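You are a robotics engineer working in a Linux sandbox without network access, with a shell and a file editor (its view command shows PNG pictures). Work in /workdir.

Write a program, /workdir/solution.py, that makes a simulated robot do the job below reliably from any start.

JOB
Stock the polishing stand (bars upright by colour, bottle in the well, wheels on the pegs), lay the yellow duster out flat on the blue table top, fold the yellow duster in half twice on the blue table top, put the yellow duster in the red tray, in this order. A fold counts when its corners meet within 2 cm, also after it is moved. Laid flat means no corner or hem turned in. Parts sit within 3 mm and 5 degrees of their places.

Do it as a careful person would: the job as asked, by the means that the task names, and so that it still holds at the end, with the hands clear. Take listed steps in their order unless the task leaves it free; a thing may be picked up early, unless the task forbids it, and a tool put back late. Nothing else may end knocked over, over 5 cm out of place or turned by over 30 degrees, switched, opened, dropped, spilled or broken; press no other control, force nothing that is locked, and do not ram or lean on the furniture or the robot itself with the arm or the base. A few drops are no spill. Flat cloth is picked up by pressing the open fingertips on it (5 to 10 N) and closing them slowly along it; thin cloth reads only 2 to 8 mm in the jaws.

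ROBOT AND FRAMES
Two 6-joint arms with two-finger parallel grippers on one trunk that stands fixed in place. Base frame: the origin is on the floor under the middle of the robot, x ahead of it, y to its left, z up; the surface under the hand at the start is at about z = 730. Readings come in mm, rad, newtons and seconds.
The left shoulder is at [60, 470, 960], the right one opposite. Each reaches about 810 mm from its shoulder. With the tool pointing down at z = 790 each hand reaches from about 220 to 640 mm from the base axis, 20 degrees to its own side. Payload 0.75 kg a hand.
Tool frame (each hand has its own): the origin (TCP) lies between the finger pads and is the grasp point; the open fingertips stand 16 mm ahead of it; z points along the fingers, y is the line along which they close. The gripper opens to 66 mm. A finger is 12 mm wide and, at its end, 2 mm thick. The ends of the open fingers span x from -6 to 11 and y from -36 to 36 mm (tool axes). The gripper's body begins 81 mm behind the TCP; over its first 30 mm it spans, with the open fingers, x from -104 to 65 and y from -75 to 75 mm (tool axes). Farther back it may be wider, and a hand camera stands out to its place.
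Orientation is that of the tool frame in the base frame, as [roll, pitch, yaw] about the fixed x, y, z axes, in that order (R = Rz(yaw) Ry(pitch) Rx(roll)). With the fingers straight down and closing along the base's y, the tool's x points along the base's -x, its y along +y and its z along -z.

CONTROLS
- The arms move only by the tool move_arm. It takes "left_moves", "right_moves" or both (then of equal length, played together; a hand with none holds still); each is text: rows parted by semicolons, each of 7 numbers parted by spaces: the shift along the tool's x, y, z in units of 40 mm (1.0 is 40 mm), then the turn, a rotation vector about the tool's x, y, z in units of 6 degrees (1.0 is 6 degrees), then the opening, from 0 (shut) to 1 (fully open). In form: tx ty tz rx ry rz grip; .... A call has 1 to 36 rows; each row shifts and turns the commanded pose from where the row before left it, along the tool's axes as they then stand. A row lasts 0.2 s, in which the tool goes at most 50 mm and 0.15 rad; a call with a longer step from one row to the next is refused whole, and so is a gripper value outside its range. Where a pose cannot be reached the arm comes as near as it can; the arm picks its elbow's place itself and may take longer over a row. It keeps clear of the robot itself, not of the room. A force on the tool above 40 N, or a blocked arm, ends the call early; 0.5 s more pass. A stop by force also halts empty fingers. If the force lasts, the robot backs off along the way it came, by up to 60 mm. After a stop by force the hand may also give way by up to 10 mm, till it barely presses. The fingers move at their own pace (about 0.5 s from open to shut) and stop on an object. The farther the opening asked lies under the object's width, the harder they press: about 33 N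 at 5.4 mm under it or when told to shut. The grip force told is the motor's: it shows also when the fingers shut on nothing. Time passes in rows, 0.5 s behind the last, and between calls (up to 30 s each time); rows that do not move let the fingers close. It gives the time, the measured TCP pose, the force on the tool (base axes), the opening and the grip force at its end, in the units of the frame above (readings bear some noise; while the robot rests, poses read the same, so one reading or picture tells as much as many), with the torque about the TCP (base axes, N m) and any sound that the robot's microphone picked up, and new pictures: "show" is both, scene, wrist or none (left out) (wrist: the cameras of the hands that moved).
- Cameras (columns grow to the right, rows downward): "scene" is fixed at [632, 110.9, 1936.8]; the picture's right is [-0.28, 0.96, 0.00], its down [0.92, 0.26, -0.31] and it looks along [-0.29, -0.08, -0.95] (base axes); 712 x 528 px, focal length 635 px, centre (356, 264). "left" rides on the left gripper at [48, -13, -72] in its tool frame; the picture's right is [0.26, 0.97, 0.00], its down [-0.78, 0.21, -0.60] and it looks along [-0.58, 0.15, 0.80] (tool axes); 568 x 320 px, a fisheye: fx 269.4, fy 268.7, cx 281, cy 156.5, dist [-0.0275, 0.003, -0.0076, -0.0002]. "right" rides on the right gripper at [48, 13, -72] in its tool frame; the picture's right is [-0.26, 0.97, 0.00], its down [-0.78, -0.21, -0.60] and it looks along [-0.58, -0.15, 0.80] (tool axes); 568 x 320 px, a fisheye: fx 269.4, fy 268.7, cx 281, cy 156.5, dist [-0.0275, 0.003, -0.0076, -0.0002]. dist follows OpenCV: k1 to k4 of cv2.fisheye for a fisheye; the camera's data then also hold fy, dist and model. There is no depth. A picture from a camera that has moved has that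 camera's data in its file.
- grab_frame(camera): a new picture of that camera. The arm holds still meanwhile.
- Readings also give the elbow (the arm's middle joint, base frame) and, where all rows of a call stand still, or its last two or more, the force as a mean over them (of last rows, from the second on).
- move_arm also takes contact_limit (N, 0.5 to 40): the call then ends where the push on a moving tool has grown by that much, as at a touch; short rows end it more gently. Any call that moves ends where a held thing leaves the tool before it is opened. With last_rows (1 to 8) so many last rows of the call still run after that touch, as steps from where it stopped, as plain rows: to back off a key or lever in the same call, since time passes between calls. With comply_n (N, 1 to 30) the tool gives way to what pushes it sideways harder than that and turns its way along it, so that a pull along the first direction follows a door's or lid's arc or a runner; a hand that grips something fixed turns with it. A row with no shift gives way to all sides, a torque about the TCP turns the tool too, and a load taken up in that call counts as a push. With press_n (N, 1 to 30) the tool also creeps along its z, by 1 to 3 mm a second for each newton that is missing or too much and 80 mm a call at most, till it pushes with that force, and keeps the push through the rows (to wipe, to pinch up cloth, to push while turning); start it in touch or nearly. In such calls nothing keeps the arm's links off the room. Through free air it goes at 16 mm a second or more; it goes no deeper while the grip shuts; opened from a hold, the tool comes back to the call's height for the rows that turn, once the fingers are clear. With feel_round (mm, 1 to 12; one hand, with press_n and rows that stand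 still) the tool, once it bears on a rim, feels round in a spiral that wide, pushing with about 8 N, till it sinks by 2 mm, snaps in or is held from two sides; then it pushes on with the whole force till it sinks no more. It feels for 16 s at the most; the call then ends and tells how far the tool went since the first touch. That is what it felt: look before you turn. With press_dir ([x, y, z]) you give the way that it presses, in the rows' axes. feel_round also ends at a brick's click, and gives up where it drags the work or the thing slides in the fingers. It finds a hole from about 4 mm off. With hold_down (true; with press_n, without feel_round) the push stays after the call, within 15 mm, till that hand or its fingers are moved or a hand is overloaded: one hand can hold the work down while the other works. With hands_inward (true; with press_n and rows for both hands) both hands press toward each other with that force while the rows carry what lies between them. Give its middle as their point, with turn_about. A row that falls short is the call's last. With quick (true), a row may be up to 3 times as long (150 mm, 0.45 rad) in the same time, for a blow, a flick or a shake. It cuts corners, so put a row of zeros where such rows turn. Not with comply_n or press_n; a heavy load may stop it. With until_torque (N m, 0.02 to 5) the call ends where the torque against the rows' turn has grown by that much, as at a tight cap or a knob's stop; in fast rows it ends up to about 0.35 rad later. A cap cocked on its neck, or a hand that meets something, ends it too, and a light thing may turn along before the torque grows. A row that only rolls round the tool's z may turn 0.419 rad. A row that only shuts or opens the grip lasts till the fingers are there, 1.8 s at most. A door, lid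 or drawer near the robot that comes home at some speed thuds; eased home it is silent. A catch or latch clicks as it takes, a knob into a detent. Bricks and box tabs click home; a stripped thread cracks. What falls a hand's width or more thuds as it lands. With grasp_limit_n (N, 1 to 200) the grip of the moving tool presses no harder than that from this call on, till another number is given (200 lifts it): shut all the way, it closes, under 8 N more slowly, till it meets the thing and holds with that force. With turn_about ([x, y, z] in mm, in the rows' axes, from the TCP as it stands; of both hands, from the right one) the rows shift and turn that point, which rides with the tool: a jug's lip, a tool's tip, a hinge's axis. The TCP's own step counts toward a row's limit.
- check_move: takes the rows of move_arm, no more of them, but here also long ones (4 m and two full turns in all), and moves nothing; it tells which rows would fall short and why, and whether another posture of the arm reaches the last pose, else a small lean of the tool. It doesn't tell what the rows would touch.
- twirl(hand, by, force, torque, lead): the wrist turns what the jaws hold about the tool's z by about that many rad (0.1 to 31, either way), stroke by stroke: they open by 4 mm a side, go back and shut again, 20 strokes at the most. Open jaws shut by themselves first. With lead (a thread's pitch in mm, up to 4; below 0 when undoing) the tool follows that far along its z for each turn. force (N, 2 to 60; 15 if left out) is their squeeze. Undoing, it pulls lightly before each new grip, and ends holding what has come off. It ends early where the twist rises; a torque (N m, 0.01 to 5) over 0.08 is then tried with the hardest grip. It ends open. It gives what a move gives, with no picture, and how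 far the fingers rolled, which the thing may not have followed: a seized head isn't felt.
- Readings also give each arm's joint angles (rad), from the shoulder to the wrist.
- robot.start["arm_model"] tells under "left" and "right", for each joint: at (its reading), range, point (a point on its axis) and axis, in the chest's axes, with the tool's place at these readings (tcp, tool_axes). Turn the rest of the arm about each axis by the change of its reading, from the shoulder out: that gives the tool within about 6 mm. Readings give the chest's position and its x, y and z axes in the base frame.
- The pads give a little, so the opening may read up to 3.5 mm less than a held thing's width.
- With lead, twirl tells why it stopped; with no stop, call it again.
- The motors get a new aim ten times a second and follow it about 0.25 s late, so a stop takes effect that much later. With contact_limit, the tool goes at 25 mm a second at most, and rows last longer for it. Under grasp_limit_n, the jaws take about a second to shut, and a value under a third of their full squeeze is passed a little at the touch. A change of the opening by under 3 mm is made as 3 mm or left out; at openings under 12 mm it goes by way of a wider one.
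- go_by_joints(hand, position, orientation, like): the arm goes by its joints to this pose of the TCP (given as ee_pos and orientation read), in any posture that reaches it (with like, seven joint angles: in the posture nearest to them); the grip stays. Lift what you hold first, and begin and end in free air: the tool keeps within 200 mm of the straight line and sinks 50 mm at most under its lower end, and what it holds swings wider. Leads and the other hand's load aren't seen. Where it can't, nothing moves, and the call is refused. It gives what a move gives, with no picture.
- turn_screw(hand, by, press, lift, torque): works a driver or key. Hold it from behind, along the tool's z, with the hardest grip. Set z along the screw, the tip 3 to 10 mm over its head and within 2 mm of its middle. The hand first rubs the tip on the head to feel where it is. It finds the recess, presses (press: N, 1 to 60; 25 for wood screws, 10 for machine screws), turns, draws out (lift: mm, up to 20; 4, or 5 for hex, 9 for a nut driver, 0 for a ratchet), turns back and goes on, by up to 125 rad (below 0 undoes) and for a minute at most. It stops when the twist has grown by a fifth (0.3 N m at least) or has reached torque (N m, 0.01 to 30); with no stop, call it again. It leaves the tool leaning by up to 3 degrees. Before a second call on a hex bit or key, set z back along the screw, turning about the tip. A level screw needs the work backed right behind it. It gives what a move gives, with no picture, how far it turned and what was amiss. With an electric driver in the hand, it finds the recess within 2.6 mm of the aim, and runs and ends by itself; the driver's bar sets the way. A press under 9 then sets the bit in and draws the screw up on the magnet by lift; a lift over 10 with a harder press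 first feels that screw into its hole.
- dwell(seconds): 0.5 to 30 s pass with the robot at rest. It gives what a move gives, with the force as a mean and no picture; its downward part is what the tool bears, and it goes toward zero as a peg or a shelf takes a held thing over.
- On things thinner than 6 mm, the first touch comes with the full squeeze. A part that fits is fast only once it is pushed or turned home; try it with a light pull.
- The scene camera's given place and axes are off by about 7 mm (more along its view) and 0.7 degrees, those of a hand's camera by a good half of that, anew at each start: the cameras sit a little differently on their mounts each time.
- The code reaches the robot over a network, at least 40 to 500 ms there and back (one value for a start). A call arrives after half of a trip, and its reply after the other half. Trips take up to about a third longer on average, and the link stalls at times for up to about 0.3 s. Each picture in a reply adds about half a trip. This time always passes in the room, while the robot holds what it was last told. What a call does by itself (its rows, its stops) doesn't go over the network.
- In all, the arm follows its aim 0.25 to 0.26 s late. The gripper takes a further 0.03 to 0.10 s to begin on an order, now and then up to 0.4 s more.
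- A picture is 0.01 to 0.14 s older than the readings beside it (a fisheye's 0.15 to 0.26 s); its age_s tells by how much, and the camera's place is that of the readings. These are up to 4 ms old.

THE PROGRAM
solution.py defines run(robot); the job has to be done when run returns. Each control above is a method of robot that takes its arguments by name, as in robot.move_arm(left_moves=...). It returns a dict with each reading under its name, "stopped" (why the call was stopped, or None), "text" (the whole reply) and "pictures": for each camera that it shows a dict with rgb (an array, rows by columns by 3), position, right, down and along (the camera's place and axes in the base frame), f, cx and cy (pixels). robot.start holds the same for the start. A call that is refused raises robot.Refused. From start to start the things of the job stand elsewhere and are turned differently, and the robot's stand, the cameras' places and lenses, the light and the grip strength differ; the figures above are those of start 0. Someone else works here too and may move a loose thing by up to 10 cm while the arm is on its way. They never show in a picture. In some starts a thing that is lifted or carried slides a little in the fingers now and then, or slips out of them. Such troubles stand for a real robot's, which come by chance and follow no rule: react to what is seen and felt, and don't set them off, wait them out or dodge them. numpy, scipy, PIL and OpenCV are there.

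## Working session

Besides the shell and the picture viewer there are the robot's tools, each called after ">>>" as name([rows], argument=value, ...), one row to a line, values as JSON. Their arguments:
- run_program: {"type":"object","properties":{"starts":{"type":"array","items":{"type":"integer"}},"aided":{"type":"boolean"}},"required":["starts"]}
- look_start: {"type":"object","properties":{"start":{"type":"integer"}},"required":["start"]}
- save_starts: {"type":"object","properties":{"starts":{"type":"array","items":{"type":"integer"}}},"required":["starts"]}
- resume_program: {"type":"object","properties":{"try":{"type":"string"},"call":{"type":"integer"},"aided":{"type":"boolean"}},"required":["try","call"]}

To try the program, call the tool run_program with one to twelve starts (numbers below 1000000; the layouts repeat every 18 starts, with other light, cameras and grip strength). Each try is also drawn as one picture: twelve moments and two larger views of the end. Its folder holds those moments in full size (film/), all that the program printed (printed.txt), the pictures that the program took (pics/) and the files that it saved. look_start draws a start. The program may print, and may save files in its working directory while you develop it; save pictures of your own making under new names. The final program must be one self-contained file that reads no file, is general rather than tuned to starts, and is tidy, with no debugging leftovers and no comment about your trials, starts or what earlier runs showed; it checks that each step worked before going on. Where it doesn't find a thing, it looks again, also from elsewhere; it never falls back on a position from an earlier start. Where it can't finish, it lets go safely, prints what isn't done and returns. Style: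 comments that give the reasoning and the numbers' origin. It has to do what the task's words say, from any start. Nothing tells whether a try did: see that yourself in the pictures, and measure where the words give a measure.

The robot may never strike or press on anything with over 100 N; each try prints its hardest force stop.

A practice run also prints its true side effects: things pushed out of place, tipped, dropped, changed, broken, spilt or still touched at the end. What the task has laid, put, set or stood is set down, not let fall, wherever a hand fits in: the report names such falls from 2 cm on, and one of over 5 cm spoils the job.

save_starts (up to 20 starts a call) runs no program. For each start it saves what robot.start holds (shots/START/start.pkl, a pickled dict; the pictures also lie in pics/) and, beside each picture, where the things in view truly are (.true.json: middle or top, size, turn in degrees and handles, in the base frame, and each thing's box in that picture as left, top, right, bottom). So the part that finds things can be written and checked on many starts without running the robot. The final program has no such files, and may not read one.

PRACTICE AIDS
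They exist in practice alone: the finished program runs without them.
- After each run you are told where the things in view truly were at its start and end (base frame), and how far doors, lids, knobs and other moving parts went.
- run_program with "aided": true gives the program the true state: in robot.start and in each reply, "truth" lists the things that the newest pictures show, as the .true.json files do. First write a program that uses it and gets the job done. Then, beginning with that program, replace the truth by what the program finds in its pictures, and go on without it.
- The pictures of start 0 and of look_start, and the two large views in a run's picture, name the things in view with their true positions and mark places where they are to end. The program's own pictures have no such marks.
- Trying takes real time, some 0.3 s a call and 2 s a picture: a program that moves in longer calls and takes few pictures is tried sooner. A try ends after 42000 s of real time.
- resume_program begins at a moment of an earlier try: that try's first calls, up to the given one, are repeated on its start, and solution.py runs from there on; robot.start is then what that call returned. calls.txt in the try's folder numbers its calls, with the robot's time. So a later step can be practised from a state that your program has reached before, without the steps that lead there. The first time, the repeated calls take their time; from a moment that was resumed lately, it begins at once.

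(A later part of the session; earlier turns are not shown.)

```bash
cd /workdir; cat src/00_head.py src/10_arm.py src/60_hands.py
```

```text
"""Stock the polishing stand, spread the duster, fold it twice and put it in the tray.

Lengths are mm, angles rad, poses in the base frame unless a name says otherwise.
"""
import copy
import itertools

import cv2
import numpy as np
from scipy.ndimage import gaussian_filter1d, map_coordinates
from scipy.optimize import least_squares
from scipy.spatial.transform import Rotation

TABLE_Z = 730.0
TABLE_HALF = np.array([240.0, 500.0])
PLATFORM_X, PLATFORM_Z = 182.0, 836.0   # front edge and top of the slab that carries the arms
TIP = 16.0                              # the fingertips stand this far ahead of the TCP
FULL_OPEN = 66.0
UP = np.array([0.0, 0.0, 1.0])
DOWN = np.diag([-1.0, 1.0, -1.0])       # fingers down, closing along y, hand camera on the robot's side
DEG = np.pi / 180


class Failed(Exception):
    """A step could not be done."""


def rot_z(angle):
    c, s = np.cos(angle), np.sin(angle)
    return np.array([[c, -s, 0.0], [s, c, 0.0], [0.0, 0.0, 1.0]])


def rot_y(angle):
    c, s = np.cos(angle), np.sin(angle)
    return np.array([[c, 0.0, s], [0.0, 1.0, 0.0], [-s, 0.0, c]])


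def rot(vector):
    return cv2.Rodrigues(np.asarray(vector, float))[0]


def rotvec(matrix):
    return Rotation.from_matrix(matrix).as_rotvec()


def wrap(angle, period=2 * np.pi):
    return (angle + period / 2) % period - period / 2


def unit(vector):
    return vector / (np.linalg.norm(vector, axis=-1, keepdims=True) + 1e-12)


def norm(vector):
    return np.linalg.norm(vector, axis=-1)


def at(xy, height):
    """The point that lies `height` over the table at xy."""
    return np.array([xy[0], xy[1], TABLE_Z + height])


def hand_turn(yaw, lean=0.0):
    """Tool axes with the jaws level: `lean` swings the fingers from straight down toward heading `yaw`."""
    return rot_z(yaw) @ rot_y(-lean) @ DOWN


class Pose:
    """A rigid placement; `a * b` chains two, `a(points)` carries points into the outer frame."""

    def __init__(self, p=(0.0, 0.0, 0.0), R=np.eye(3)):
        self.p, self.R = np.array(p, float), np.array(R, float)

    def __mul__(self, other):
        return Pose(self(other.p), self.R @ other.R)

    def __call__(self, points):
        return np.asarray(points, float) @ self.R.T + self.p

    def inv(self):
        return Pose(-self.R.T @ self.p, self.R.T)

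    def moved(self, shift, turn=(0.0, 0.0, 0.0)):
        """Shifted, and turned about its own origin, along the outer axes."""
        return Pose(self.p + shift, rot(turn) @ self.R)

    def raised(self, height):
        return Pose(self.p + height * UP, self.R)

    def backed(self, distance):
        """Drawn back along its own z."""
        return Pose(self.p - distance * self.R[:, 2], self.R)

    def toward(self, other, part):
        return self.moved(part * (other.p - self.p), part * rotvec(other.R @ self.R.T))

    @property
    def yaw(self):
        return np.arctan2(self.R[1, 0], self.R[0, 0])


def on_table(x, y, yaw=0.0):
    return Pose((x, y, TABLE_Z), rot_z(yaw))
# ---------------------------------------------------------------- arms

ROW_MM, ROW_RAD = 48.0, 0.145           # just under what a row may do


class Arm:
    """One arm. Its joint angles are taken in the right arm's sense and always with the elbow up."""

    def __init__(self, name, start):
        self.name = name
        model = start["arm_model"][name]
        points, chest = np.array(model["point"]), np.array([0.0, 0.0, start["chest position"][2]])
        upper = points[3] - points[1]
        self.shoulder = points[1] + chest
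        self.upper, self.fore = norm(upper), norm(points[5] - points[3])
        self.hand = norm(np.array(model["tcp"]) - points[5])
        self.crook = np.arctan2(norm(upper[:2]), upper[2]) - model["at"][1]
        ranges = np.delete(np.array(model["range"]), 2, axis=0)
        # Stay off the joints' ends, off the stretched elbow and off the straight wrist.
        self.low = np.maximum(ranges[:, 0] + 0.08, [-9, -9, self.crook + 0.27, -2.0, 0.2, -9])
        self.high = np.minimum(ranges[:, 1] - 0.06, [9, 9, 2.75, 2.0, 9, 9])
        self.offset = np.zeros(6)       # true joint angles less their readings, found by calibration
        self.side = np.zeros(6)         # the way each joint last moved, -1 to 1
        self.slack = np.zeros(3)        # how far the aim lies inside what the hand presses on
        self.aim_R = DOWN.copy()        # rows are given in the commanded axes; they start straight down
        self.opening = FULL_OPEN
        self.read(start)

    def read(self, reply):
        turn = Rotation.from_euler("xyz", reply[self.name + "_orientation"]).as_matrix()
        self.read_pose = Pose(reply[self.name + "_ee_pos"], turn)
        self.read_q = self.solve(self.read_pose)
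        self.width = reply[self.name + "_width"]
        self.force = np.array(reply[self.name + "_contact_force"])

    @property
    def q(self):
        return self.read_q + self.offset

    @property
    def pose(self):
        return self.forward(self.q)

    def joints_at(self, q):
        """Elbow and wrist."""
        heading = rot_z(q[0])
        elbow = self.shoulder + heading @ rot_y(q[1] + self.crook)[:, 2] * self.upper
        return elbow, elbow + heading @ rot_y(q[1] + q[2])[:, 2] * self.fore

    def forward(self, q):
        R = rot_z(q[0]) @ rot_y(q[1] + q[2]) @ rot_z(q[3]) @ rot_y(q[4]) @ rot_z(q[5])
        return Pose(self.joints_at(q)[1] + self.hand * R[:, 2], R)

    def solve(self, pose):
        """Joint angles for a tool pose; beyond its reach the arm comes out stretched."""
        w = pose.p - self.hand * pose.R[:, 2] - self.shoulder
        cos_bend = (w @ w - self.upper ** 2 - self.fore ** 2) / (2 * self.upper * self.fore)
        bend = np.arccos(np.clip(cos_bend, -1, 1))
        slope = np.arctan2(np.hypot(w[0], w[1]), w[2])
        slope -= np.arctan2(self.fore * np.sin(bend), self.upper + self.fore * np.cos(bend))
        heading = np.arctan2(w[1], w[0])
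        M = (rot_z(heading) @ rot_y(slope + bend)).T @ pose.R
        return np.array([heading, slope - self.crook, bend + self.crook, np.arctan2(M[1, 2], M[0, 2]),
                         np.arccos(np.clip(M[2, 2], -1, 1)), np.arctan2(M[2, 1], -M[2, 0])])

    def room(self, pose):
        """How far the joint nearest to its limit stays off it; below zero the pose is out of reach."""
        q = self.solve(pose)
        return min((q - self.low).min(), (self.high - q).min())

    def play(self, q):
        """How far friction leaves each joint behind its aim: half the gap between the step responses
        in the two directions. It grows with the load, so at the shoulder with the wrist's reach."""
        reach = norm((self.joints_at(q)[1] - self.shoulder)[:2])
        return np.array([2.2, 2.5 + 0.028 * reach, 4.0, 2.0, 2.0, 1.0]) * 1e-3

    def aims(self, path):
        """Poses to command so that the true hand runs through `path`, friction allowed for."""
        last, side = self.q, self.side.copy()
        poses, sides = [self.forward(self.read_q + self.play(last) * side).moved(self.slack)], [side]
        for pose in path:
            q = np.clip(self.solve(pose), self.low - 0.05, self.high + 0.05)
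            side = np.clip(side + (q - last) / 1e-3, -1, 1)     # a step of 2 mrad counts as a reversal
            poses.append(self.forward(q - self.offset + self.play(q) * side))
            sides.append(side)
            last = q
        return poses, sides

    def swing(self, goal, here=None, speed=34.0):
        """A path through free air: the TCP on a straight line, the wrist unwinding as its joints must."""
        here = here or self.pose
        q0, q1 = self.solve(here), self.solve(goal)

        def along(part):
            by_joints = self.forward(q0 + part * (q1 - q0))
            return Pose(here.p + part * (goal.p - here.p), by_joints.R)

        steps = [along(part) for part in np.linspace(0, 1, 9)]
        if min(self.room(pose) for pose in steps[1:-1]) < min(0.0, self.room(here)):
            def along(part):
                return self.forward(q0 + part * (q1 - q0))
            steps = [along(part) for part in np.linspace(0, 1, 9)]
        return [along(part) for part in eased(rows_needed(steps, speed))]


def rows_needed(poses, speed):
    pairs = list(zip(poses, poses[1:]))
    return max(sum(norm(b.p - a.p) for a, b in pairs) / speed,
               sum(norm(rotvec(b.R @ a.R.T)) for a, b in pairs) / 0.11)


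def eased(rows):
    """Fractions of a way that takes `rows` rows at full speed, with a soft start and stop."""
    count = int(np.ceil(rows + (1.5 if rows > 1 else 0.5)))
    index = np.arange(count) + 0.5
    pace = np.minimum(1.0, np.minimum(index, count - index) / 1.5)
    return np.cumsum(pace) / pace.sum()


def line(start, goal, speed=30.0):
    """A straight path, `speed` mm a row at the most."""
    return [start.toward(goal, part) for part in eased(rows_needed([start, goal], speed))]


def through(poses, speed=30.0):
    return [pose for a, b in zip(poses, poses[1:]) for pose in line(a, b, speed)]


class Mover:
    """Plays paths of true tool poses on the robot."""

    def __init__(self, robot):
        self.robot = robot
        self.left, self.right = Arm("left", robot.start), Arm("right", robot.start)
        self.arms = (self.left, self.right)

    def other(self, arm):
        return self.left if arm is self.right else self.right

    def play(self, paths, openings=None, pressing=False, **options):
        """Run {arm: poses}. `openings` gives an arm one width, or one for each pose.

        With `pressing` the path ends against something. Returns why the robot stopped, or None.
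        """
        count = max(len(path) for path in paths.values())
        tracks = {}
        for arm, path in paths.items():
            widths = list(np.atleast_1d((openings or {}).get(arm, arm.opening)))
            widths += widths[-1:] * (count - len(widths))
            tracks[arm] = (*arm.aims(list(path) + [path[-1]] * (count - len(path))), widths)
        rows = {arm: [] for arm in paths}
        for i in range(count):
            pieces = max(max(norm(aims[i + 1].p - aims[i].p) / ROW_MM,
                             norm(rotvec(aims[i + 1].R @ aims[i].R.T)) / ROW_RAD)
                         for aims, _, _ in tracks.values())
            pieces = int(pieces / (3 if options.get("quick") else 1)) + 1
            for arm, (aims, sides, widths) in tracks.items():
                step = ((aims[i + 1].p - aims[i].p) / pieces, rotvec(aims[i + 1].R @ aims[i].R.T) / pieces)
                rows[arm] += [(*step, widths[i], sides[i + 1])] * pieces
        stopped = None
        for first in range(0, len(next(iter(rows.values()))), 36):
            stopped = self.send({arm: rows[arm][first:first + 36] for arm in paths}, options)
            if stopped:
                break
        for arm, path in paths.items():
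            short = path[-1].p[2] - arm.pose.p[2]
            arm.slack = min(0.0, short) * UP if pressing and not stopped else np.zeros(3)
        return stopped

    def send(self, rows, options):
        texts, turns = {}, {}
        for arm, steps in rows.items():
            R, lines, turns[arm] = arm.aim_R, [], []
            for shift, turn, width, _ in steps:
                numbers = [*(R.T @ shift / 40), *(R.T @ turn / (6 * DEG)), np.clip(width / FULL_OPEN, 0, 1)]
                lines.append(" ".join("%.5f" % number for number in numbers))
                R = rot(turn) @ R
                turns[arm].append(R)
            texts[arm.name + "_moves"] = ";".join(lines)
        reply = self.robot.move_arm(**texts, **options)
        for arm in self.arms:
            arm.read(reply)
        for arm, steps in rows.items():
            done = -1
            if reply["stopped"]:
                words = reply["stopped"].replace(":", " ").replace(",", " ").split()
                numbers = [int(b) for a, b in zip(words, words[1:]) if a == "row" and b.isdigit()]
                done = min(numbers[0], len(steps)) - 1 if numbers else -1
            arm.aim_R, arm.opening, arm.side = turns[arm][done], steps[done][2], steps[done][3]
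            if norm(rotvec(arm.aim_R @ arm.read_pose.R.T)) > 5 * DEG:
                arm.aim_R = arm.read_pose.R     # the robot has taken its aim back to where it stands
        return reply["stopped"]

    def go(self, arm, *goals, speed=30.0, opening=None, **options):
        """Straight lines through the goals."""
        openings = None if opening is None else {arm: opening}
        return self.play({arm: through([arm.pose, *goals], speed)}, openings, **options)

    def hold_still(self, openings, rows=1, **options):
        """Rows without motion, in which the fingers go to {arm: width, or one width for each row}."""
        steps = {arm: [(np.zeros(3), np.zeros(3), width, arm.side) for width in np.resize(widths, rows)]
                 for arm, widths in openings.items()}
        return self.send(steps, options)

    def press(self, arm, force, way):
        """Creep straight down, by about `way` mm, till the hand pushes with `force`."""
        rows = min(36, int(max(0.0, way) / 3.2) + 4)        # through the air it creeps 16 mm a second
        self.play({arm: [arm.pose.raised(-1.5)] * rows}, pressing=True,
                  press_n=force, press_dir=list(arm.aim_R.T @ -UP))

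    def settle(self, goals, within=1.2, tries=3):
        """Correct what friction has left between the hands and their goals."""
        for _ in range(tries):
            off = {arm: [goal] for arm, goal in goals.items()
                   if norm((arm.pose.p - goal.p) * [1, 1, 0.5]) > within}
            if not off:
                return
            self.play(off)
# ---------------------------------------------------------------- pinching and carrying cloth

PINCH = np.array([TIP_X, 0.0, TIP])     # where the fingertips meet, in the tool frame
SPAN = 36.0                             # the opening with which a pinch begins; from less the cloth slips out
PRESS = 6.0                             # N; with the joints' friction the fingertips then press about 9
TILTS = np.arange(-24, 79, 3) * DEG
# Corner points of what the hand has within the box of its body: bracket, rails, camera, wrist and fingers.
HAND_SHAPE = np.vstack([box_points(-104, 0, -42, 42, -111, -81), box_points(-28, 28, -75, 75, -111, -81),
                        box_points(30, 72, -34, 34, -110, -61), box_points(-45, 45, -45, 45, -260, -140),
                        box_points(-2, 9, -20, 20, TIP, TIP)])


class Lost(Exception):
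    """A hand did not get the duster, or no longer has it."""


def tips_at(point, heading, lean=0.0, pitch=0.0, roll=0.0):
    """A hand with its fingertips at a point, and the ridge in its jaws along `heading`. The fingers swing from
    straight down by `lean` along the ridge, which leaves the jaws level, and then by `pitch` to its left."""
    R = rot(pitch * rot_z(heading)[:, 0]) @ hand_turn(heading, lean) @ rot_z(-roll)
    return Pose(point - R @ PINCH, R)


def reaching(arm, point, heading, least=-np.inf, roll=0.0):
    """Such poses for each of the TILTS in the arm's plane, with no less lean than `least`."""
    off = bearing(arm, point) - heading
    leans = np.maximum(least, np.arcsin(np.sin(TILTS) * np.cos(off)))
    pitches = np.arctan(np.tan(TILTS) * np.sin(off))
    return [tips_at(point, heading, lean, pitch, roll) for lean, pitch in zip(leans, pitches)]


def least_lean(apart):
    """Hands that face each other have to lean apart by so much, or their brackets meet."""
    return min(36 * DEG, (255 - apart) * 0.22 * DEG)


def tips(arm):
    return arm.pose(PINCH)


def holding(arm):
    return 0.8 < arm.width < 16         # empty jaws read 0, a pinch of the duster 2 and more


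def closing(span, step):
    """Openings, one for each row, that shut the jaws slowly. They take no small steps under 12 mm."""
    return np.r_[np.linspace(span, 13, int(span / step) - 1)[1:], 0, 0]


def angle_of(way):
    return np.arctan2(way[1], way[0])


def left_of(way):
    return np.array([-way[1], way[0]])


def bearing(arm, point):
    """The heading from the shoulder to a point: leaning this way lengthens the reach most."""
    return angle_of(point[:2] - arm.shoulder[:2])


def heading_of(pose):
    """The heading that a hand has when it is set upright by the shortest turn."""
    axis = np.cross(pose.R[:, 2], -UP)
    return angle_of(-rot(unit(axis) * np.arctan2(norm(axis), -pose.R[2, 2])) @ pose.R[:, 0])


def hands_gaps(lefts, rights):
    """The gap between the hands for each pair of these poses: the widest slab that fits between them."""
    yaw = angle_of(lefts[0](PINCH) - rights[0](PINCH))
    normals = np.array([(rot_z(yaw + turn * DEG) @ rot_y(tilt * DEG))[:, 0]
                        for turn in (-30, 0, 30) for tilt in range(-45, 46, 15)]).T
    left, right = (np.array([pose(HAND_SHAPE) for pose in poses]) @ normals for poses in (lefts, rights))
    return (left.min(1)[:, None] - right.max(1)).max(2)


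def forearm_gap(arm, pose, other):
    """How near the other hand, at its pose, is to the axis of this arm's forearm."""
    return norm(np.linspace(*arm.joints_at(arm.solve(pose)), 12)[:, None] - other(HAND_BODY)).min()


def paced(stations, speed):
    """One row of numbers for each row of a move through these stations."""
    lengths = np.r_[0, np.cumsum(norm(np.diff(stations, axis=0)) + 1e-3)]
    marks = lengths[-1] * np.r_[0, eased(lengths[-1] / speed)]
    return np.array([np.interp(marks, lengths, column) for column in np.transpose(stations)]).T


def flinging(end, way, start, run, length):
    """The points, one for each row, at which the fingertips fling out what hangs `length` below them, and lay it down.

    Let straight down, its lower end would as likely turn under as not. So the hands go along `way` for half of its
    swing, from `start` to `run` beyond the `end`, and drop as it whips out ahead of them. Then they draw it back, slowly
    lest it slide on. The numbers are those that opened the worst curled ends in a model of a hanging chain.
    """
    low = 0.54 * length
    swing = [(start, length + 40), (0.47 * start + 0.53 * run, length + 22), (run, length + 40), (run - 32, min(length, low + 122))]
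    drag = paced([(run - 46, low), (0.56 * (run - 46), 0.8 * low), (0.24 * (run - 46), 0.45 * low), (8, 24), (0, 9)], 28)
    return [at(end + step * way, height) for step, height in [*swing, *drag]]


class Pincher(Stocker):
    rolls = None                        # by how much each hand, as it pinched, was turned from facing the other

    def carried(self, arm, options, quick_rows):
        """A path through one of each row's poses: it tilts the hand as little and as smoothly as the reach and
        the things around allow. The first row of `options` is where the hand stands."""
        offs = np.array([rotvec(arm.pose.R @ pose.R.T) for pose in options[0]])
        first = np.argmin(norm(offs))
        columns, body = self.obstacles(), hand_points(8)
        change, calm_rows = np.abs(TILTS - TILTS[:, None]), len(options) - 1 - quick_rows
        totals, rows, choices, joints = 9 * change[first], [], [], []
        for k, poses in enumerate(options[1:], 1):
            askew = rot(offs[first] * max(0.0, 1 - k / max(12, 0.6 * calm_rows)))     # what the hand is turned otherwise goes out on the way
            rows.append([Pose(pose(PINCH) - askew @ pose.R @ PINCH, askew @ pose.R) for pose in poses])
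            joints.append(np.array([arm.solve(pose) for pose in rows[-1]]))
            rooms = np.minimum(joints[-1] - arm.low, arm.high - joints[-1]).min(1)
            gaps = np.array([min(columns.clearance(pose(body)), pose(HAND_BODY)[:, 2].min() - TABLE_Z) for pose in rows[-1]])
            steps = change + 99 * (change > (7 if k <= calm_rows else 19) * DEG)
            if k > calm_rows:           # a joint turns 0.4 rad in a row; for more, the row lasts longer
                steps = steps + 20 * (np.abs(joints[-1][:, None] - joints[-2]).max(2) - 0.36).clip(0)
            choices.append((totals + steps).argmin(1))
            totals = (totals + steps).min(1) + 0.3 * np.abs(TILTS) + 100 * (0.05 - rooms).clip(0) + 0.3 * (15 - gaps).clip(0)
        path, k = [], totals.argmin()
        for poses, choice in zip(rows[::-1], choices[::-1]):
            path.insert(0, poses[k])
            k = choice[k]
        gap, room = min(columns.clearance(pose(body)) for pose in path), min(arm.room(pose) for pose in path)  # dbg
        if gap < 8 or room < 0: note("CARRY TIGHT", arm.name, gap, room)  # dbg
        return path

    def carry(self, arm, points, heading=None, speed=22.0, fling=()):
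        """Take the fingertips through the points, and then through those of a `fling`, one in each row.
        By the last of the former the hand is turned to `heading`, or else in line with the arm."""
        points = paced([tips(arm), *points], speed)
        near, far = bearing(arm, points[0]), bearing(arm, points[-1])
        headings = np.linspace(near + wrap(heading_of(arm.pose) - near),
                               far + (0.0 if heading is None else wrap(heading - far)), len(points))
        rows = [*zip(points, headings), *((point, headings[-1]) for point in fling)]
        self.bear({arm: self.carried(arm, [reaching(arm, *row) for row in rows], len(fling))}, len(fling))

    def carry_both(self, middles, apart, speed=22.0, toe=0.0, fling=(), yaw=0.0):
        """The same for the middle between both hands' fingertips. By the second point the hands are so far apart
        and side by side, facing `yaw`. With `toe` they turn the ends of what they hold away from the robot."""
        left, right = tips(self.left), tips(self.right)
        undone = np.maximum(0.0, 1 - np.arange(len(middles) + 1) / 2)
        yaws, spans = yaw + undone * wrap(angle_of(left - right) - np.pi / 2 - yaw), apart + undone * (norm(left - right) - apart)
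        stations = [*paced(np.c_[[(left + right) / 2, *middles], 200 * yaws, spans], speed),     # a turn counts 200 mm a rad
                    *((*point, 0.0, apart) for point in fling)]
        paths = {arm: self.carried(arm, [
            reaching(arm, (x, y, z) + side * span / 2 * rot_z(turn / 200)[:, 1], turn / 200 - side * np.pi / 2,
                     least_lean(span), self.rolls[arm.name] - side * toe) for x, y, z, turn, span in stations], len(fling))
            for arm, side in zip(self.arms, (1, -1))}
        gap = min(hands_gaps([a], [b]).min() for a, b in zip(*paths.values()))  # dbg
        if gap < 10: note("HANDS TIGHT", gap)  # dbg
        self.bear(paths, len(fling))

    def bear(self, paths, quick_rows=0):
        """Play paths, their last rows in a quick call, and make sure that the hands still hold."""
        count = len(next(iter(paths.values()))) - quick_rows
        for part, options in [(slice(count), {})] + [(slice(count, None), {"quick": True})] * (quick_rows > 0):
            if self.play({arm: path[part] for arm, path in paths.items()}, **options):
                raise Lost
            self.check_hold(*paths)

    def check_hold(self, *arms):
        if not all(holding(arm) for arm in arms):
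            raise Lost

    def pinch_options(self, arm, spot, along, turns, span):
        """(cost, pose) for the ways to pinch at a spot, with the ridge turned from the direction `along` by
        one of `turns`. Upright and unturned is best."""
        columns, points, ahead = self.obstacles(), hand_points(span), bearing(arm, spot)
        options = []
        for turn, flip in itertools.product(np.multiply(turns, DEG), (0, np.pi)):
            heading = angle_of(along) + turn + flip
            off = abs(wrap(heading - ahead))
            for lean in np.arange(-36, 37, 6) * DEG if off < 150 * DEG else ():
                pose = tips_at(at(spot, 0), heading, lean)
                if min(arm.room(pose), arm.room(hovering(pose, 75))) > 0.02:
                    gap = min(columns.clearance(pose(points)), columns.clearance(hovering(pose, 75)(points)))
                    if gap > 4:
                        options.append((1.5 * abs(lean) + lean ** 2 + abs(turn) + 0.25 * off - min(gap, 20) / 20, pose))
        return options

    def pinch_pose(self, arm, spot, along, turns=(0,), span=SPAN):
        """The best of those poses, or None."""
        options = self.pinch_options(arm, spot, along, turns, span)
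        return min(options, key=lambda option: option[0], default=(0, None))[1]

    def best_pair(self, lefts, rights):
        """Of both hands' options, the cheapest pair (cost, left pose, right pose) that leaves room between the
        hands, and with which the wrists can turn till the hands are side by side; or None."""
        if not lefts or not rights:
            return None
        turn = wrap(np.pi / 2 - angle_of(lefts[0][1](PINCH) - rights[0][1](PINCH)))
        costs = [np.array([cost + 99 * (abs(wrap(heading_of(pose) - bearing(arm, pose.p)) + turn) > 145 * DEG)
                           for cost, pose in options]) for arm, options in zip(self.arms, (lefts, rights))]
        lefts, rights = ([pose for _, pose in options] for options in (lefts, rights))
        totals = costs[0][:, None] + costs[1] + 99 * (hands_gaps(lefts, rights) < 15) + abs(turn) / 2
        for i, k in zip(*np.unravel_index(totals.argsort(axis=None), totals.shape)):
            if totals[i, k] > 50 or abs(turn) > 112 * DEG:
                return None
            # Closer than 65 mm the robot takes the arms to meet.
            if min(forearm_gap(self.left, lefts[i], rights[k]), forearm_gap(self.right, rights[k], lefts[i])) > 70:
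                return totals[i, k], lefts[i], rights[k]
        return None

    def pinch_both(self, left, right, span=SPAN, together=False):
        """Pinch at both poses, the nearer one first, since the other arm reaches over it. Returns their distance.

        Closing `together`, both hands press before either draws the duster out of shape.
        """
        facing = angle_of(left(PINCH) - right(PINCH))
        self.rolls = {"left": heading_of(left) - facing - np.pi, "right": heading_of(right) - facing}
        for arm, pose in sorted(zip(self.arms, (left, right)), key=lambda pair: pair[1].p[0]):
            if together:
                self.touch(arm, pose, span, PRESS)
            else:
                self.pinch(arm, pose, span)
        if together:
            widths = closing(span, 5)
            if self.hold_still({arm: widths for arm in self.arms}, len(widths), grasp_limit_n=200):
                self.hold_still({arm: 0 for arm in self.arms}, 2)       # the ridge shifting in the jaws can stop them
            note("pinched both", self.left.width, self.right.width)
            self.check_hold(*self.arms)
        return norm(tips(self.left) - tips(self.right))

    def touch(self, arm, pose, span, force):
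        """Come down on the table at a pose, the fingers `span` apart."""
        if pose is None:
            raise Lost
        self.fly(arm, hovering(pose, 75), opening=span)
        self.go(arm, hovering(pose, 18), speed=15)
        self.play({arm: [pose.raised(9)]})
        self.press(arm, force, 8)
        note("pressed", arm.name, tips(arm), arm.pose.p - pose.p, arm.force, "heading", heading_of(pose) / DEG, "lean", np.arccos(min(1, -pose.R[2, 2])) / DEG)

    def stroke(self, arm, path, widths, force):
        """Go through a path on the table while the fingertips keep pressing."""
        self.play({arm: path}, {arm: widths}, pressing=True, press_n=force, press_dir=list(arm.aim_R.T @ -UP), grasp_limit_n=200)

    def pinch(self, arm, pose, span=SPAN):
        """Press the open fingertips on the table at a pose and close them."""
        self.touch(arm, pose, span, PRESS)
        widths = closing(span, 6)
        self.stroke(arm, [arm.pose] * len(widths), widths, PRESS)
        note("pinched", arm.name, arm.pose.p - pose.p, arm.force, arm.width)
        self.check_hold(arm)

    def let_go(self, *arms):
        self.hold_still({arm: 24.0 for arm in arms}, 2)
        self.play({arm: line(arm.pose, hovering(arm.pose, FLIGHT), 15) for arm in arms})
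```

```bash
cd /workdir; cat src/55_cloth.py; cat dev/exp.py dev/debug.py; cat dev/o.sh
```

```text
# ---------------------------------------------------------------- seeing the duster

SIDE = 292.0                            # of the square duster, measured in pictures of it lying flat
STEP = 2.0
BLUNT = 10.0                            # a corner that stays so far inside the square is turned in
SHORTEST_HEM = 85.0                     # on less there is no room for both hands


def cross(a, b):
    return a[..., 0] * b[..., 1] - a[..., 1] * b[..., 0]


def meeting(first, second):
    """Where two lines, a point and a direction each, cross."""
    (a, u), (b, v) = first, second
    return a + u * cross(b - a, v) / (cross(u, v) + 1e-9)


class Corner:
    """A point of the outline with the directions of the two borders that leave it."""

    def __init__(self, point, legs, bow, view):
        self.point, self.legs = point, legs
        self.inward = unit(legs[0] + legs[1])
        self.angle = np.arccos(np.clip(legs[0] @ legs[1], -1, 1))
        # How unlike the duster's own corner it is, whose hems run straight and at a right angle: 1 to 2 for those.
        self.doubt = abs(self.angle - np.pi / 2) / (10 * DEG) + bow / 2
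        # Folds make corners too, but mostly blunt ones, and their bulges are unevenly lit.
        grid = np.array([(a, b, 1) for a in range(5, 50, 3) for b in range(5, 50, 3) if a + b < 62], float)
        shade = np.log(view.colours(view.project(grid @ [[*legs[0], 0], [*legs[1], 0], at(point, 2)]), 0.5)[:, :2].mean(1) + 4)
        uneven = np.std(shade - grid @ np.linalg.lstsq(grid, shade, rcond=None)[0])
        self.chance = 1 / (1 + np.exp(max(0.0, self.angle - np.pi / 2) / (10 * DEG)) * (uneven / 0.06) ** 1.6)

    @property
    def clean(self):
        return self.doubt < 3.3

    def inside(self, depth):
        return self.point + depth * self.inward


class Hem:
    """A straight stretch of the outline from a corner on; a whole one ends at the next corner."""

    def __init__(self, start, end, side, whole, chance=1.0, doubt=0.0):
        self.start, self.end, self.whole, self.chance, self.doubt = start, end, whole, chance, doubt
        self.way, self.length = unit(end - start), norm(end - start)
        self.inward = side * left_of(self.way)


class Cloth:
    """The duster's outline on the table, counterclockwise, with a point every STEP mm."""

    def __init__(self, view, blob, height):
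        self.view = view
        contours = cv2.findContours(blob.astype(np.uint8), cv2.RETR_EXTERNAL, cv2.CHAIN_APPROX_NONE)[0]
        pixels = gaussian_filter1d(max(contours, key=len)[:, 0].astype(float), 1.0, axis=0, mode="wrap")
        pixels = self.on_edge(pixels)
        points = view.lift(pixels, height)[:, :2]
        if cross(points, np.roll(points, -1, 0)).sum() < 0:
            points = points[::-1]
        along = np.r_[0, np.cumsum(norm(points - np.roll(points, -1, 0)))]
        self.outline = np.array([np.interp(np.arange(0, along[-1], STEP), along[:-1], axis) for axis in points.T]).T
        self.area = cross(points, np.roll(points, -1, 0)).sum() / 2
        self.middle = view.lift(mask_pixels(blob).mean(0), height)[:2]
        pixels = view.project(np.c_[self.outline, np.full(len(self.outline), TABLE_Z + height)])
        columns, rows = np.rint(pixels).astype(int).T
        self.free = view.shows(pixels) & grown(view.clear, -3)[rows.clip(0, blob.shape[0] - 1),
                                                               columns.clip(0, blob.shape[1] - 1)]

    def on_edge(self, pixels):
        """Move border pixels to where the colour is half way from yellow to its surroundings."""
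        along = unit(np.roll(pixels, -2, 0) - np.roll(pixels, 2, 0))
        normals, offsets = np.c_[-along[:, 1], along[:, 0]], np.arange(-3, 3.1, 0.5)
        yellow = self.view.colours(pixels[:, None] + offsets[:, None] * normals[:, None]) @ (1.0, 0.3, -1.0)
        change = np.diff(yellow, axis=1) ** 2
        shift = change @ (offsets[1:] - 0.25) / (change.sum(1) + 1e-6)
        return pixels + gaussian_filter1d(shift, 1.0, mode="wrap")[:, None] * normals

    def corners(self):
        """The outline's convex bends, sharpest first."""
        points, span = self.outline, int(30 / STEP)
        back, ahead = unit(np.roll(points, span, 0) - points), unit(np.roll(points, -span, 0) - points)
        angles = np.arctan2(cross(ahead, back), np.sum(ahead * back, 1)) % (2 * np.pi)
        found = []
        for k in np.argsort(angles):
            around = np.arange(k - span, k + span + 1) % len(points)
            if angles[k] > 140 * DEG or angles[around].min() < angles[k] or not self.free[around[5:-5]].all():
                continue
            lines, bow = [], 0.0
            for side in (1, -1):
                leg = (k + side * np.arange(int(8 / STEP), int(60 / STEP))) % len(points)
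                leg = points[leg[self.free[leg]]] if self.free[leg].sum() > 8 else points[leg]
                axes = np.linalg.svd(leg - leg.mean(0))[2]
                lines.append((leg.mean(0), axes[0] * np.sign(axes[0] @ (leg.mean(0) - points[k]))))
                bow = max(bow, np.abs((leg - leg.mean(0)) @ axes[1]).max())
            meet = meeting(*lines)
            blunt = norm(meet - points[k])
            found.append(Corner(meet if blunt < 8 else points[k], (lines[0][1], lines[1][1]), max(bow, blunt / 3), self.view))
        return found

    def hems(self):
        """The straight stretches of the outline that begin at a corner."""
        corners, found = [corner for corner in self.corners() if corner.doubt < 4.5], []
        for corner, side in itertools.product(corners, (1, -1)):
            first = np.argmin(norm(self.outline - corner.point))
            indices = (first + side * np.arange(int((SIDE + 24) / STEP))) % len(self.outline)
            run = self.outline[indices] - corner.point
            for k in range(len(run) - 1, int(SHORTEST_HEM / STEP), -1):
                way, length = unit(run[k]), norm(run[k])
                if (np.abs(cross(run[:k], way)).max() < 4 + length / 30 and way @ corner.legs[side < 0] > np.cos(20 * DEG)
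                        and length > SHORTEST_HEM and self.free[indices[:k]].mean() > 0.8):
                    partners = [other for other in corners if norm(other.point - corner.point - run[k]) < 28
                                and norm(other.point - corner.point) > SIDE - 30]
                    if not partners or partners[0].chance < corner.chance:
                        found.append(Hem(corner.point, corner.point + run[k], side, False, corner.chance, corner.doubt))
                    if partners and side > 0:
                        # A fold across the duster has two square corners as well, so a whole hem is less sure.
                        other = partners[0]
                        chance = np.sort([corner.chance, other.chance]) @ (0.3, 0.7) - 0.15
                        found.append(Hem(corner.point, other.point, side, True, chance, max(corner.doubt, other.doubt)))
                    break
        return found

    def rectangle(self):
        """Corners of the rectangle along whose sides most of the outline runs, counterclockwise."""
        points = self.outline[self.free]
        (x, y), size, angle = cv2.minAreaRect(points.astype(np.float32))

        def misses(v):
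            local = np.abs((points - v[:2]) @ rot_z(v[2])[:2, :2])
            return (local - v[3:]).max(1)

        v = least_squares(misses, [x, y, angle * DEG, size[0] / 2, size[1] / 2], loss="cauchy",
                          f_scale=2.0, x_scale=[1, 1, 0.01, 1, 1]).x
        return v[:2] + (v[3:] * [(1, 1), (-1, 1), (-1, -1), (1, -1)]) @ rot_z(v[2])[:2, :2].T

    def frame(self):
        """That rectangle's middle, the direction of its sides that point away from the robot, and its depth and width."""
        corners = self.rectangle()
        sides = np.roll(corners, -1, 0) - corners
        k = np.argmax(unit(sides)[:, 0])
        return corners.mean(0), unit(sides[k]), norm(sides[[k, k - 1]])

    def end(self, way, width, guess, depth):
        """The middle of the duster's last `depth` mm along `way`, and the direction that this end faces.
        The duster is `width` wide there, with its middle about in line with the point `guess`."""
        points = self.outline[self.free]
        front = (points @ way).max(initial=-1e3)
        points = points[points @ way > front - depth]
        if len(points) * STEP < 0.6 * width:
            raise Lost

        def misses(v):
            local = (points - v[:2]) @ rot_z(angle_of(way) + v[2])[:2, :2]
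            return np.r_[softened(np.maximum(local[:, 0], np.abs(local[:, 1]) - width / 2), 2.0), cross(way, v[:2] - guess) / 20]

        starts = [guess + (front - 3 - guess @ way) * way + aside * left_of(way) for aside in (0, -20, 20)]
        v = min((least_squares(misses, [*start, 0.0], x_scale=[1, 1, 0.01]) for start in starts), key=lambda fit: fit.cost).x
        return v[:2], rot_z(angle_of(way) + v[2])[:2, 0]

    def beyond(self, point, way):
        """By how much the border lies past a point near it, along `way`; 0 if that border is hidden."""
        along, aside = ((self.outline[self.free] - point) @ np.c_[way, left_of(way)]).T
        near = (np.abs(along) < 30) & (np.abs(aside) < 62)
        return np.median(along[near]) if near.sum() > 8 else 0.0

    def chord(self, point, way, half_width=12.0):
        """The middle and the length of the cloth's extent along `way` through a point."""
        offsets = self.outline - point
        along = offsets[np.abs(cross(offsets, way)) < half_width] @ way
        if not along.min(initial=0) < 0 < along.max(initial=0):
            raise Lost
        back, front = np.median(along[along < 0]), np.median(along[along > 0])
        return point + (back + front) / 2 * way, front - back

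    def nearest(self, point):
        return self.outline[np.argmin(norm(self.outline - point))]

    def square(self):
        """Whether the whole square shows, its corners perhaps turned in."""
        return np.abs(sides_of(self.rectangle()) - SIDE).max() < 22

    def quad(self):
        """Where the hems would meet if they ran straight on at each corner of that rectangle."""
        corners, meets = self.rectangle(), []
        for k, corner in enumerate(corners):
            lines = []
            for other in corners[[k - 1, k - 3]]:
                way, offsets = unit(other - corner), self.outline - corner
                along, aside = offsets @ way, cross(way, offsets)
                near = (np.abs(aside) < 25) & (along > 30) & (along < 150)
                fit = least_squares(lambda v: v[0] + v[1] * along[near] / 100 - aside[near], [0, 0], loss="cauchy").x if near.any() else (0, 0)
                lines.append((corner + fit[0] * left_of(way), way + fit[1] / 100 * left_of(way)))
            meets.append(meeting(*lines))
        return np.array(meets)

    def shortfalls(self):
        """How far the outline stays from each of those points."""
        return np.array([norm(self.outline - corner).min() for corner in self.quad()])

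    def sides(self):
        """The hems of that square, less what is turned in at their ends."""
        corners, trims = self.quad(), [1.4 * short * (short > BLUNT) for short in self.shortfalls().clip(0, 35)]
        ways = unit(corners - np.roll(corners, 1, 0))
        return [Hem(corners[k - 1] + trims[k - 1] * ways[k], corners[k] - trims[k] * ways[k], 1, True,
                    1 - 0.6 * (trims[k - 1] > 0) - 0.6 * (trims[k] > 0)) for k in range(4)]

    def flat(self, blunt):
        return (self.area > 0.96 * SIDE ** 2 and np.abs(sides_of(self.rectangle()) - SIDE).max() < 14
                and self.shortfalls().max() < blunt)

    def folded(self, length):
        """Whether the outline is a neat rectangle, half the duster's side by `length`. A fold's bend takes up to 5 mm,
        and layers that miss each other by 2 cm add 1 cm or more."""
        size = np.sort(self.frame()[2])
        excess = size - (SIDE / 2, length)
        return -11 < excess.min() and excess.max() < 10 and self.area > 0.93 * size.prod() and self.shortfalls().max() < 18


def sides_of(corners):
    return norm(corners - np.roll(corners, -1, 0))


def cloth_in(view, height=2.0):
    """The duster as a picture shows it, taken to lie so high over the table; None if it doesn't show."""
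    # The arms are known only roughly by their poses. Better, all that is neither duster nor table hides something.
    known, view.clear = view.clear, np.ones_like(view.clear)
    yellow, (u, v) = view.painted("yellow"), (view.chroma - view.reference).transpose(2, 0, 1)
    view.clear = known | grown(grown(yellow | (v - u > -0.2) & (view.light > 22), 2), -2)
    found = blobs(grown(grown(yellow, 2), -2), 300)
    return Cloth(view, found[0], height) if found else None
def lay(w, arms, y, apart, x0, x1, L, headings=None, speed=18, z1=8):
    """hands hang at x0, sweep, end at x1"""
    d = np.sign(x1 - x0); run = abs(x1 - x0); sweep = run - L + 25
    st = [(8, L + 12), (sweep, L - 35), (sweep + 0.62 * (run - sweep), 0.5 * L), (run - 18, 25), (run, z1)]
    w.carry({arm: [at((x0 + d * s, y + side * apart / 2), h) for s, h in st] for arm, side in arms}, speed=speed, headings=headings)
def iron(w, outs, span=36):
    for arm, out in outs.items():
        w.press(arm, 3, tips(arm)[2] - TABLE_Z - 3)
        here = arm.pose; widths = np.array([13., 20, 27, 34, 40])
        w.play({arm: [here.moved(np.r_[out * k / 2, 0]) for k in widths]}, {arm: widths}, pressing=True, press_n=3, press_dir=list(arm.aim_R.T @ -UP))
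        w.go(arm, hovering(arm.pose, FLIGHT), speed=15)
def near_pair(c):
    k = min(range(4), key=lambda k: c[k, 0] + c[k - 1, 0]); a, b = c[k, :2], c[k - 1, :2]
    a, b = (a, b) if a[1] > b[1] else (b, a); u = unit(a - b); n = np.array([u[1], -u[0]])
    return (a, unit(n - u)), (b, unit(n + u))
def gaps(c):
    return {(i, j): round(norm((c[i] - c[j])[:2])) for i in range(4) for j in range(i) if norm(c[i] - c[j]) < 90}
def quad(cloth):
    """near-right, near-left, far-left, far-right"""
    r = cloth.rectangle(); pts = [k.point for k in cloth.corners()]
    out = []
    for p in r:
        q = min(pts, key=lambda q: norm(q - p)) if pts else p
        out.append(q if norm(q - p) < 15 else p)
    m = r.mean(0)
    return np.array(sorted(out, key=lambda p: np.arctan2(*(p - m)[::-1]) % (2 * np.pi)))[[2, 1, 0, 3]]
def peek(w, arm, spot, yaw, lean=0., lowest=90):
    pose = w.viewpoint(arm, at(spot, 0), yaw * DEG, lean * DEG, lowest)
    if pose: w.fly(arm, pose, opening=66); return w.look(arm)
def scan(w, arm, a, b, count, yaw=0., lean=-20., height=150.):
    views = []
    for k, p in enumerate(np.linspace(a, b, count)):
        pose = Pose(at(p, height), hand_turn(yaw * DEG, lean * DEG))
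        if arm.room(pose) < 0.02: note('no room', p); continue
        w.fly(arm, pose, opening=66) if not views else w.go(arm, pose)
        views.append(w.look(arm))
    w.park(arm); return views
def queued():
    lines = open('/workdir/dev/queue.txt').read().strip().split('\n')
    open('/workdir/dev/queue.txt', 'w').write('\n'.join(lines[1:]) + '\n'); note('JOB', lines[0]); return lines[0]
import pickle, time, traceback
np.set_printoptions(suppress=True, precision=1, linewidth=220)
_OUT = open('out.txt', 'w')
_STATE = {'n': 0, 't': 0, 'log': [], 'w0': time.time()}
def note(*words):
    print('[%d %.0fs %.0fw]' % (_STATE['n'], _STATE['t'], time.time() - _STATE['w0']), *[('%.2f' % w if isinstance(w, float) else w) for w in words], file=_OUT, flush=True)
class Spy:
    def __init__(s, robot): s.r = robot; s.start = robot.start; s.Refused = robot.Refused; s.truth = robot.start.get('truth')
    def __getattr__(s, name):
        def call(**k):
            r = getattr(s.r, name)(**k); _STATE['n'] += 1; _STATE['t'] = r.get('time', _STATE['t'])
            if r.get('truth'): s.truth = r['truth']
            s.last = r
            if r.get('stopped'): note('STOP', r['stopped'][:70])
            ex = [l for l in r['text'].split('\n') if not l.startswith(('time', 'left_', 'right_', 'chest', 'left joints', 'right joints', 'taken', 'stopped', 'stops so far'))]
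            if ex: note('TEXT', ' / '.join(ex)[:200])
            return r
        return call
_look = World.look
def _spy_look(self, arm=None):
    v = _look(self, arm)
    d = dict(rgb=v.rgb.astype(np.uint8), lens=v.lens.__dict__, p=v.pose.p, R=v.pose.R, clear=np.packbits(v.clear), ref=v.reference, name=arm.name if arm else 'scene',
             truth=getattr(self.robot, 'truth', None), hands={a.name: (a.pose.p, a.pose.R, a.width) for a in self.arms}, given={k: self.given[k] + self.errors[k] for k in ('stand', 'table') if k in self.given})
    pickle.dump(d, open('v%03d.pkl' % _STATE['n'], 'wb'))
    v.number = _STATE['n']
    return v
World.look = _spy_look
def save_world(w, f='world.pkl'):
    pickle.dump(dict(errors=w.errors, given={k: (v.p, v.R) if isinstance(v, Pose) else v for k, v in w.given.items()}, refs=w.references), open(f, 'wb'))
class _P(pickle.Pickler):
    def persistent_id(s, o):
        if isinstance(o, Pose): return ('Pose', o.p, o.R)
        if isinstance(o, Part): return ('Part', o.colour, o.pose.p, o.pose.R)
        if isinstance(o, Arm): return ('Arm', o.name)
        if isinstance(o, (View, Matches, Spy)): return ('none',)
        return None
def checkpoint(w, tag=''):
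    note('CHECKPOINT', tag)
    d = {k: v for k, v in w.__dict__.items() if k not in ('robot', 'sightings', 'left', 'right', 'arms')}
    _P(open('ck%03d.pkl' % _STATE['n'], 'wb')).dump(dict(w=d, arms={a.name: a.__dict__ for a in w.arms}, n=_STATE['n'], truth=w.robot.truth))
def restore(cls, robot, path):
    w = cls.__new__(cls); w.robot = Spy(robot); w.left = Arm.__new__(Arm); w.right = Arm.__new__(Arm); w.arms = (w.left, w.right); w.sightings = []
    class U(pickle.Unpickler):
        def persistent_load(s, i): return Pose(i[1], i[2]) if i[0] == 'Pose' else getattr(w, i[1]) if i[0] == 'Arm' else Part(i[1], Pose(i[2], i[3])) if i[0] == 'Part' else None
    d = U(open(path, 'rb')).load(); w.__dict__.update(d['w'])
    for k, v in d['arms'].items(): getattr(w, k).__dict__.update(v)
    _STATE['n'] = d['n']
    if not w.robot.truth: w.robot.truth = d['truth']
    return w
def resumed(robot):
    """The checkpoint, of those named in dev/resume.txt, that fits the state in which this run begins."""
    if robot.start['time'] < 0.5: return None
    class U(pickle.Unpickler):
        def persistent_load(s, i): return i
    def miss(path):
        d = U(open(path, 'rb')).load()
        return sum(norm(d['arms'][n]['read_pose'][1] - robot.start[n + '_ee_pos']) for n in ('left', 'right'))
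    paths = ['/workdir/runs/' + l.strip() for l in open('/workdir/dev/resume.txt') if l.strip()]
    best = min(paths, key=miss); note('resumed', best, miss(best))
    return best
def true(w, name): return [t for t in (w.robot.truth or []) if t['name'] == name]
def cloth_truth(w, tag=''):
    if tag in ('tent', 'sheet', 'laid') or tag.endswith('!'): w.look()
    t = true(w, 'yellow duster')
    if not t: note(tag, 'no cloth truth'); return None
    c = np.array(t[0]['own_corners']); c[:, 2] -= 730
    note(tag, 'CLOTH', c.astype(int).tolist(), 'top', t[0]['top_z'] - 730, 'open', t[0].get('lies_open'))
    return c
def report(w, tag, cloth, ok=None):
    t = true(w, 'yellow duster'); m, ahead, size = cloth.frame()
    words = [np.round(size), 'short %d' % cloth.shortfalls().max(), 'fill %.3f' % (cloth.area / size.prod()), round(angle_of(ahead) / DEG), ok]
    if t:
        t = t[0]; c = np.array(t['own_corners']) - (0, 0, 730)
        local = np.c_[(c[:, :2] - m) @ np.array([ahead, left_of(ahead)]).T, c[:, 2]]
        gaps = [(round(norm(c[i] - c[j])), round(norm((c[i] - c[j])[:2]))) for i in range(4) for j in range(i) if norm(c[i] - c[j]) < 120]
        words = [np.round(local).astype(int).tolist(), 'top', round(t['top_z'] - 730), 'GAP', gaps if len(gaps) < 3 else np.max(gaps, 0)] + words
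    note('=', tag, *words); checkpoint(w)
    if ok is not None and PEEK and size.min() < 185:
        for side in (1, -1) if size.max() > 200 else (1,):
            spy_corner(w, m + size[0] / 2 * ahead + side * size[1] / 2 * left_of(ahead), angle_of(-ahead - side * left_of(ahead)), tag + ' LR'[side])
        w.park()
def spy_corner(w, corner, heading, tag=''):
    body = hand_points(66); columns = w.obstacles()
    for turn, arm in itertools.product((0, 25, -25, 45, -45, 90, -90), w.arms if tag[-1] != 'R' else w.arms[::-1]):
        h = heading + turn * DEG; way = rot_z(h)[:2, 0]
        poses = [tips_at(at(corner + 10 * way + s * 16 * left_of(way), 50), h, -10 * DEG) for s in (1, -1)]
        if all(min(arm.room(p), arm.room(hovering(p, FLIGHT))) > 0.03 and columns.clearance(p(body)) > 8 for p in poses):
            w.park(w.other(arm)); w.fly(arm, poses[0], opening=66); a = w.look(arm).number
            w.go(arm, poses[1]); b = w.look(arm).number
            note('PAIR', tag, a, b, arm.name, turn, corner)
            w.go(arm, hovering(arm.pose, FLIGHT)); return
    note('no peek', tag)
PEEK = False
#!/bin/sh
cd /workdir; date +%H:%M; for d in $(ls -d runs/* | tail -${1:-1}); do echo $d; grep -v -E 'CHECKPOINT|pressed|resumed|= start' $d/out.txt | sed -E 's/ [0-9]+s [0-9]+w\]//; s/, /,/g; s/ open [0-9.]+//; s/CLOTH //' | cut -c1-190; done
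```

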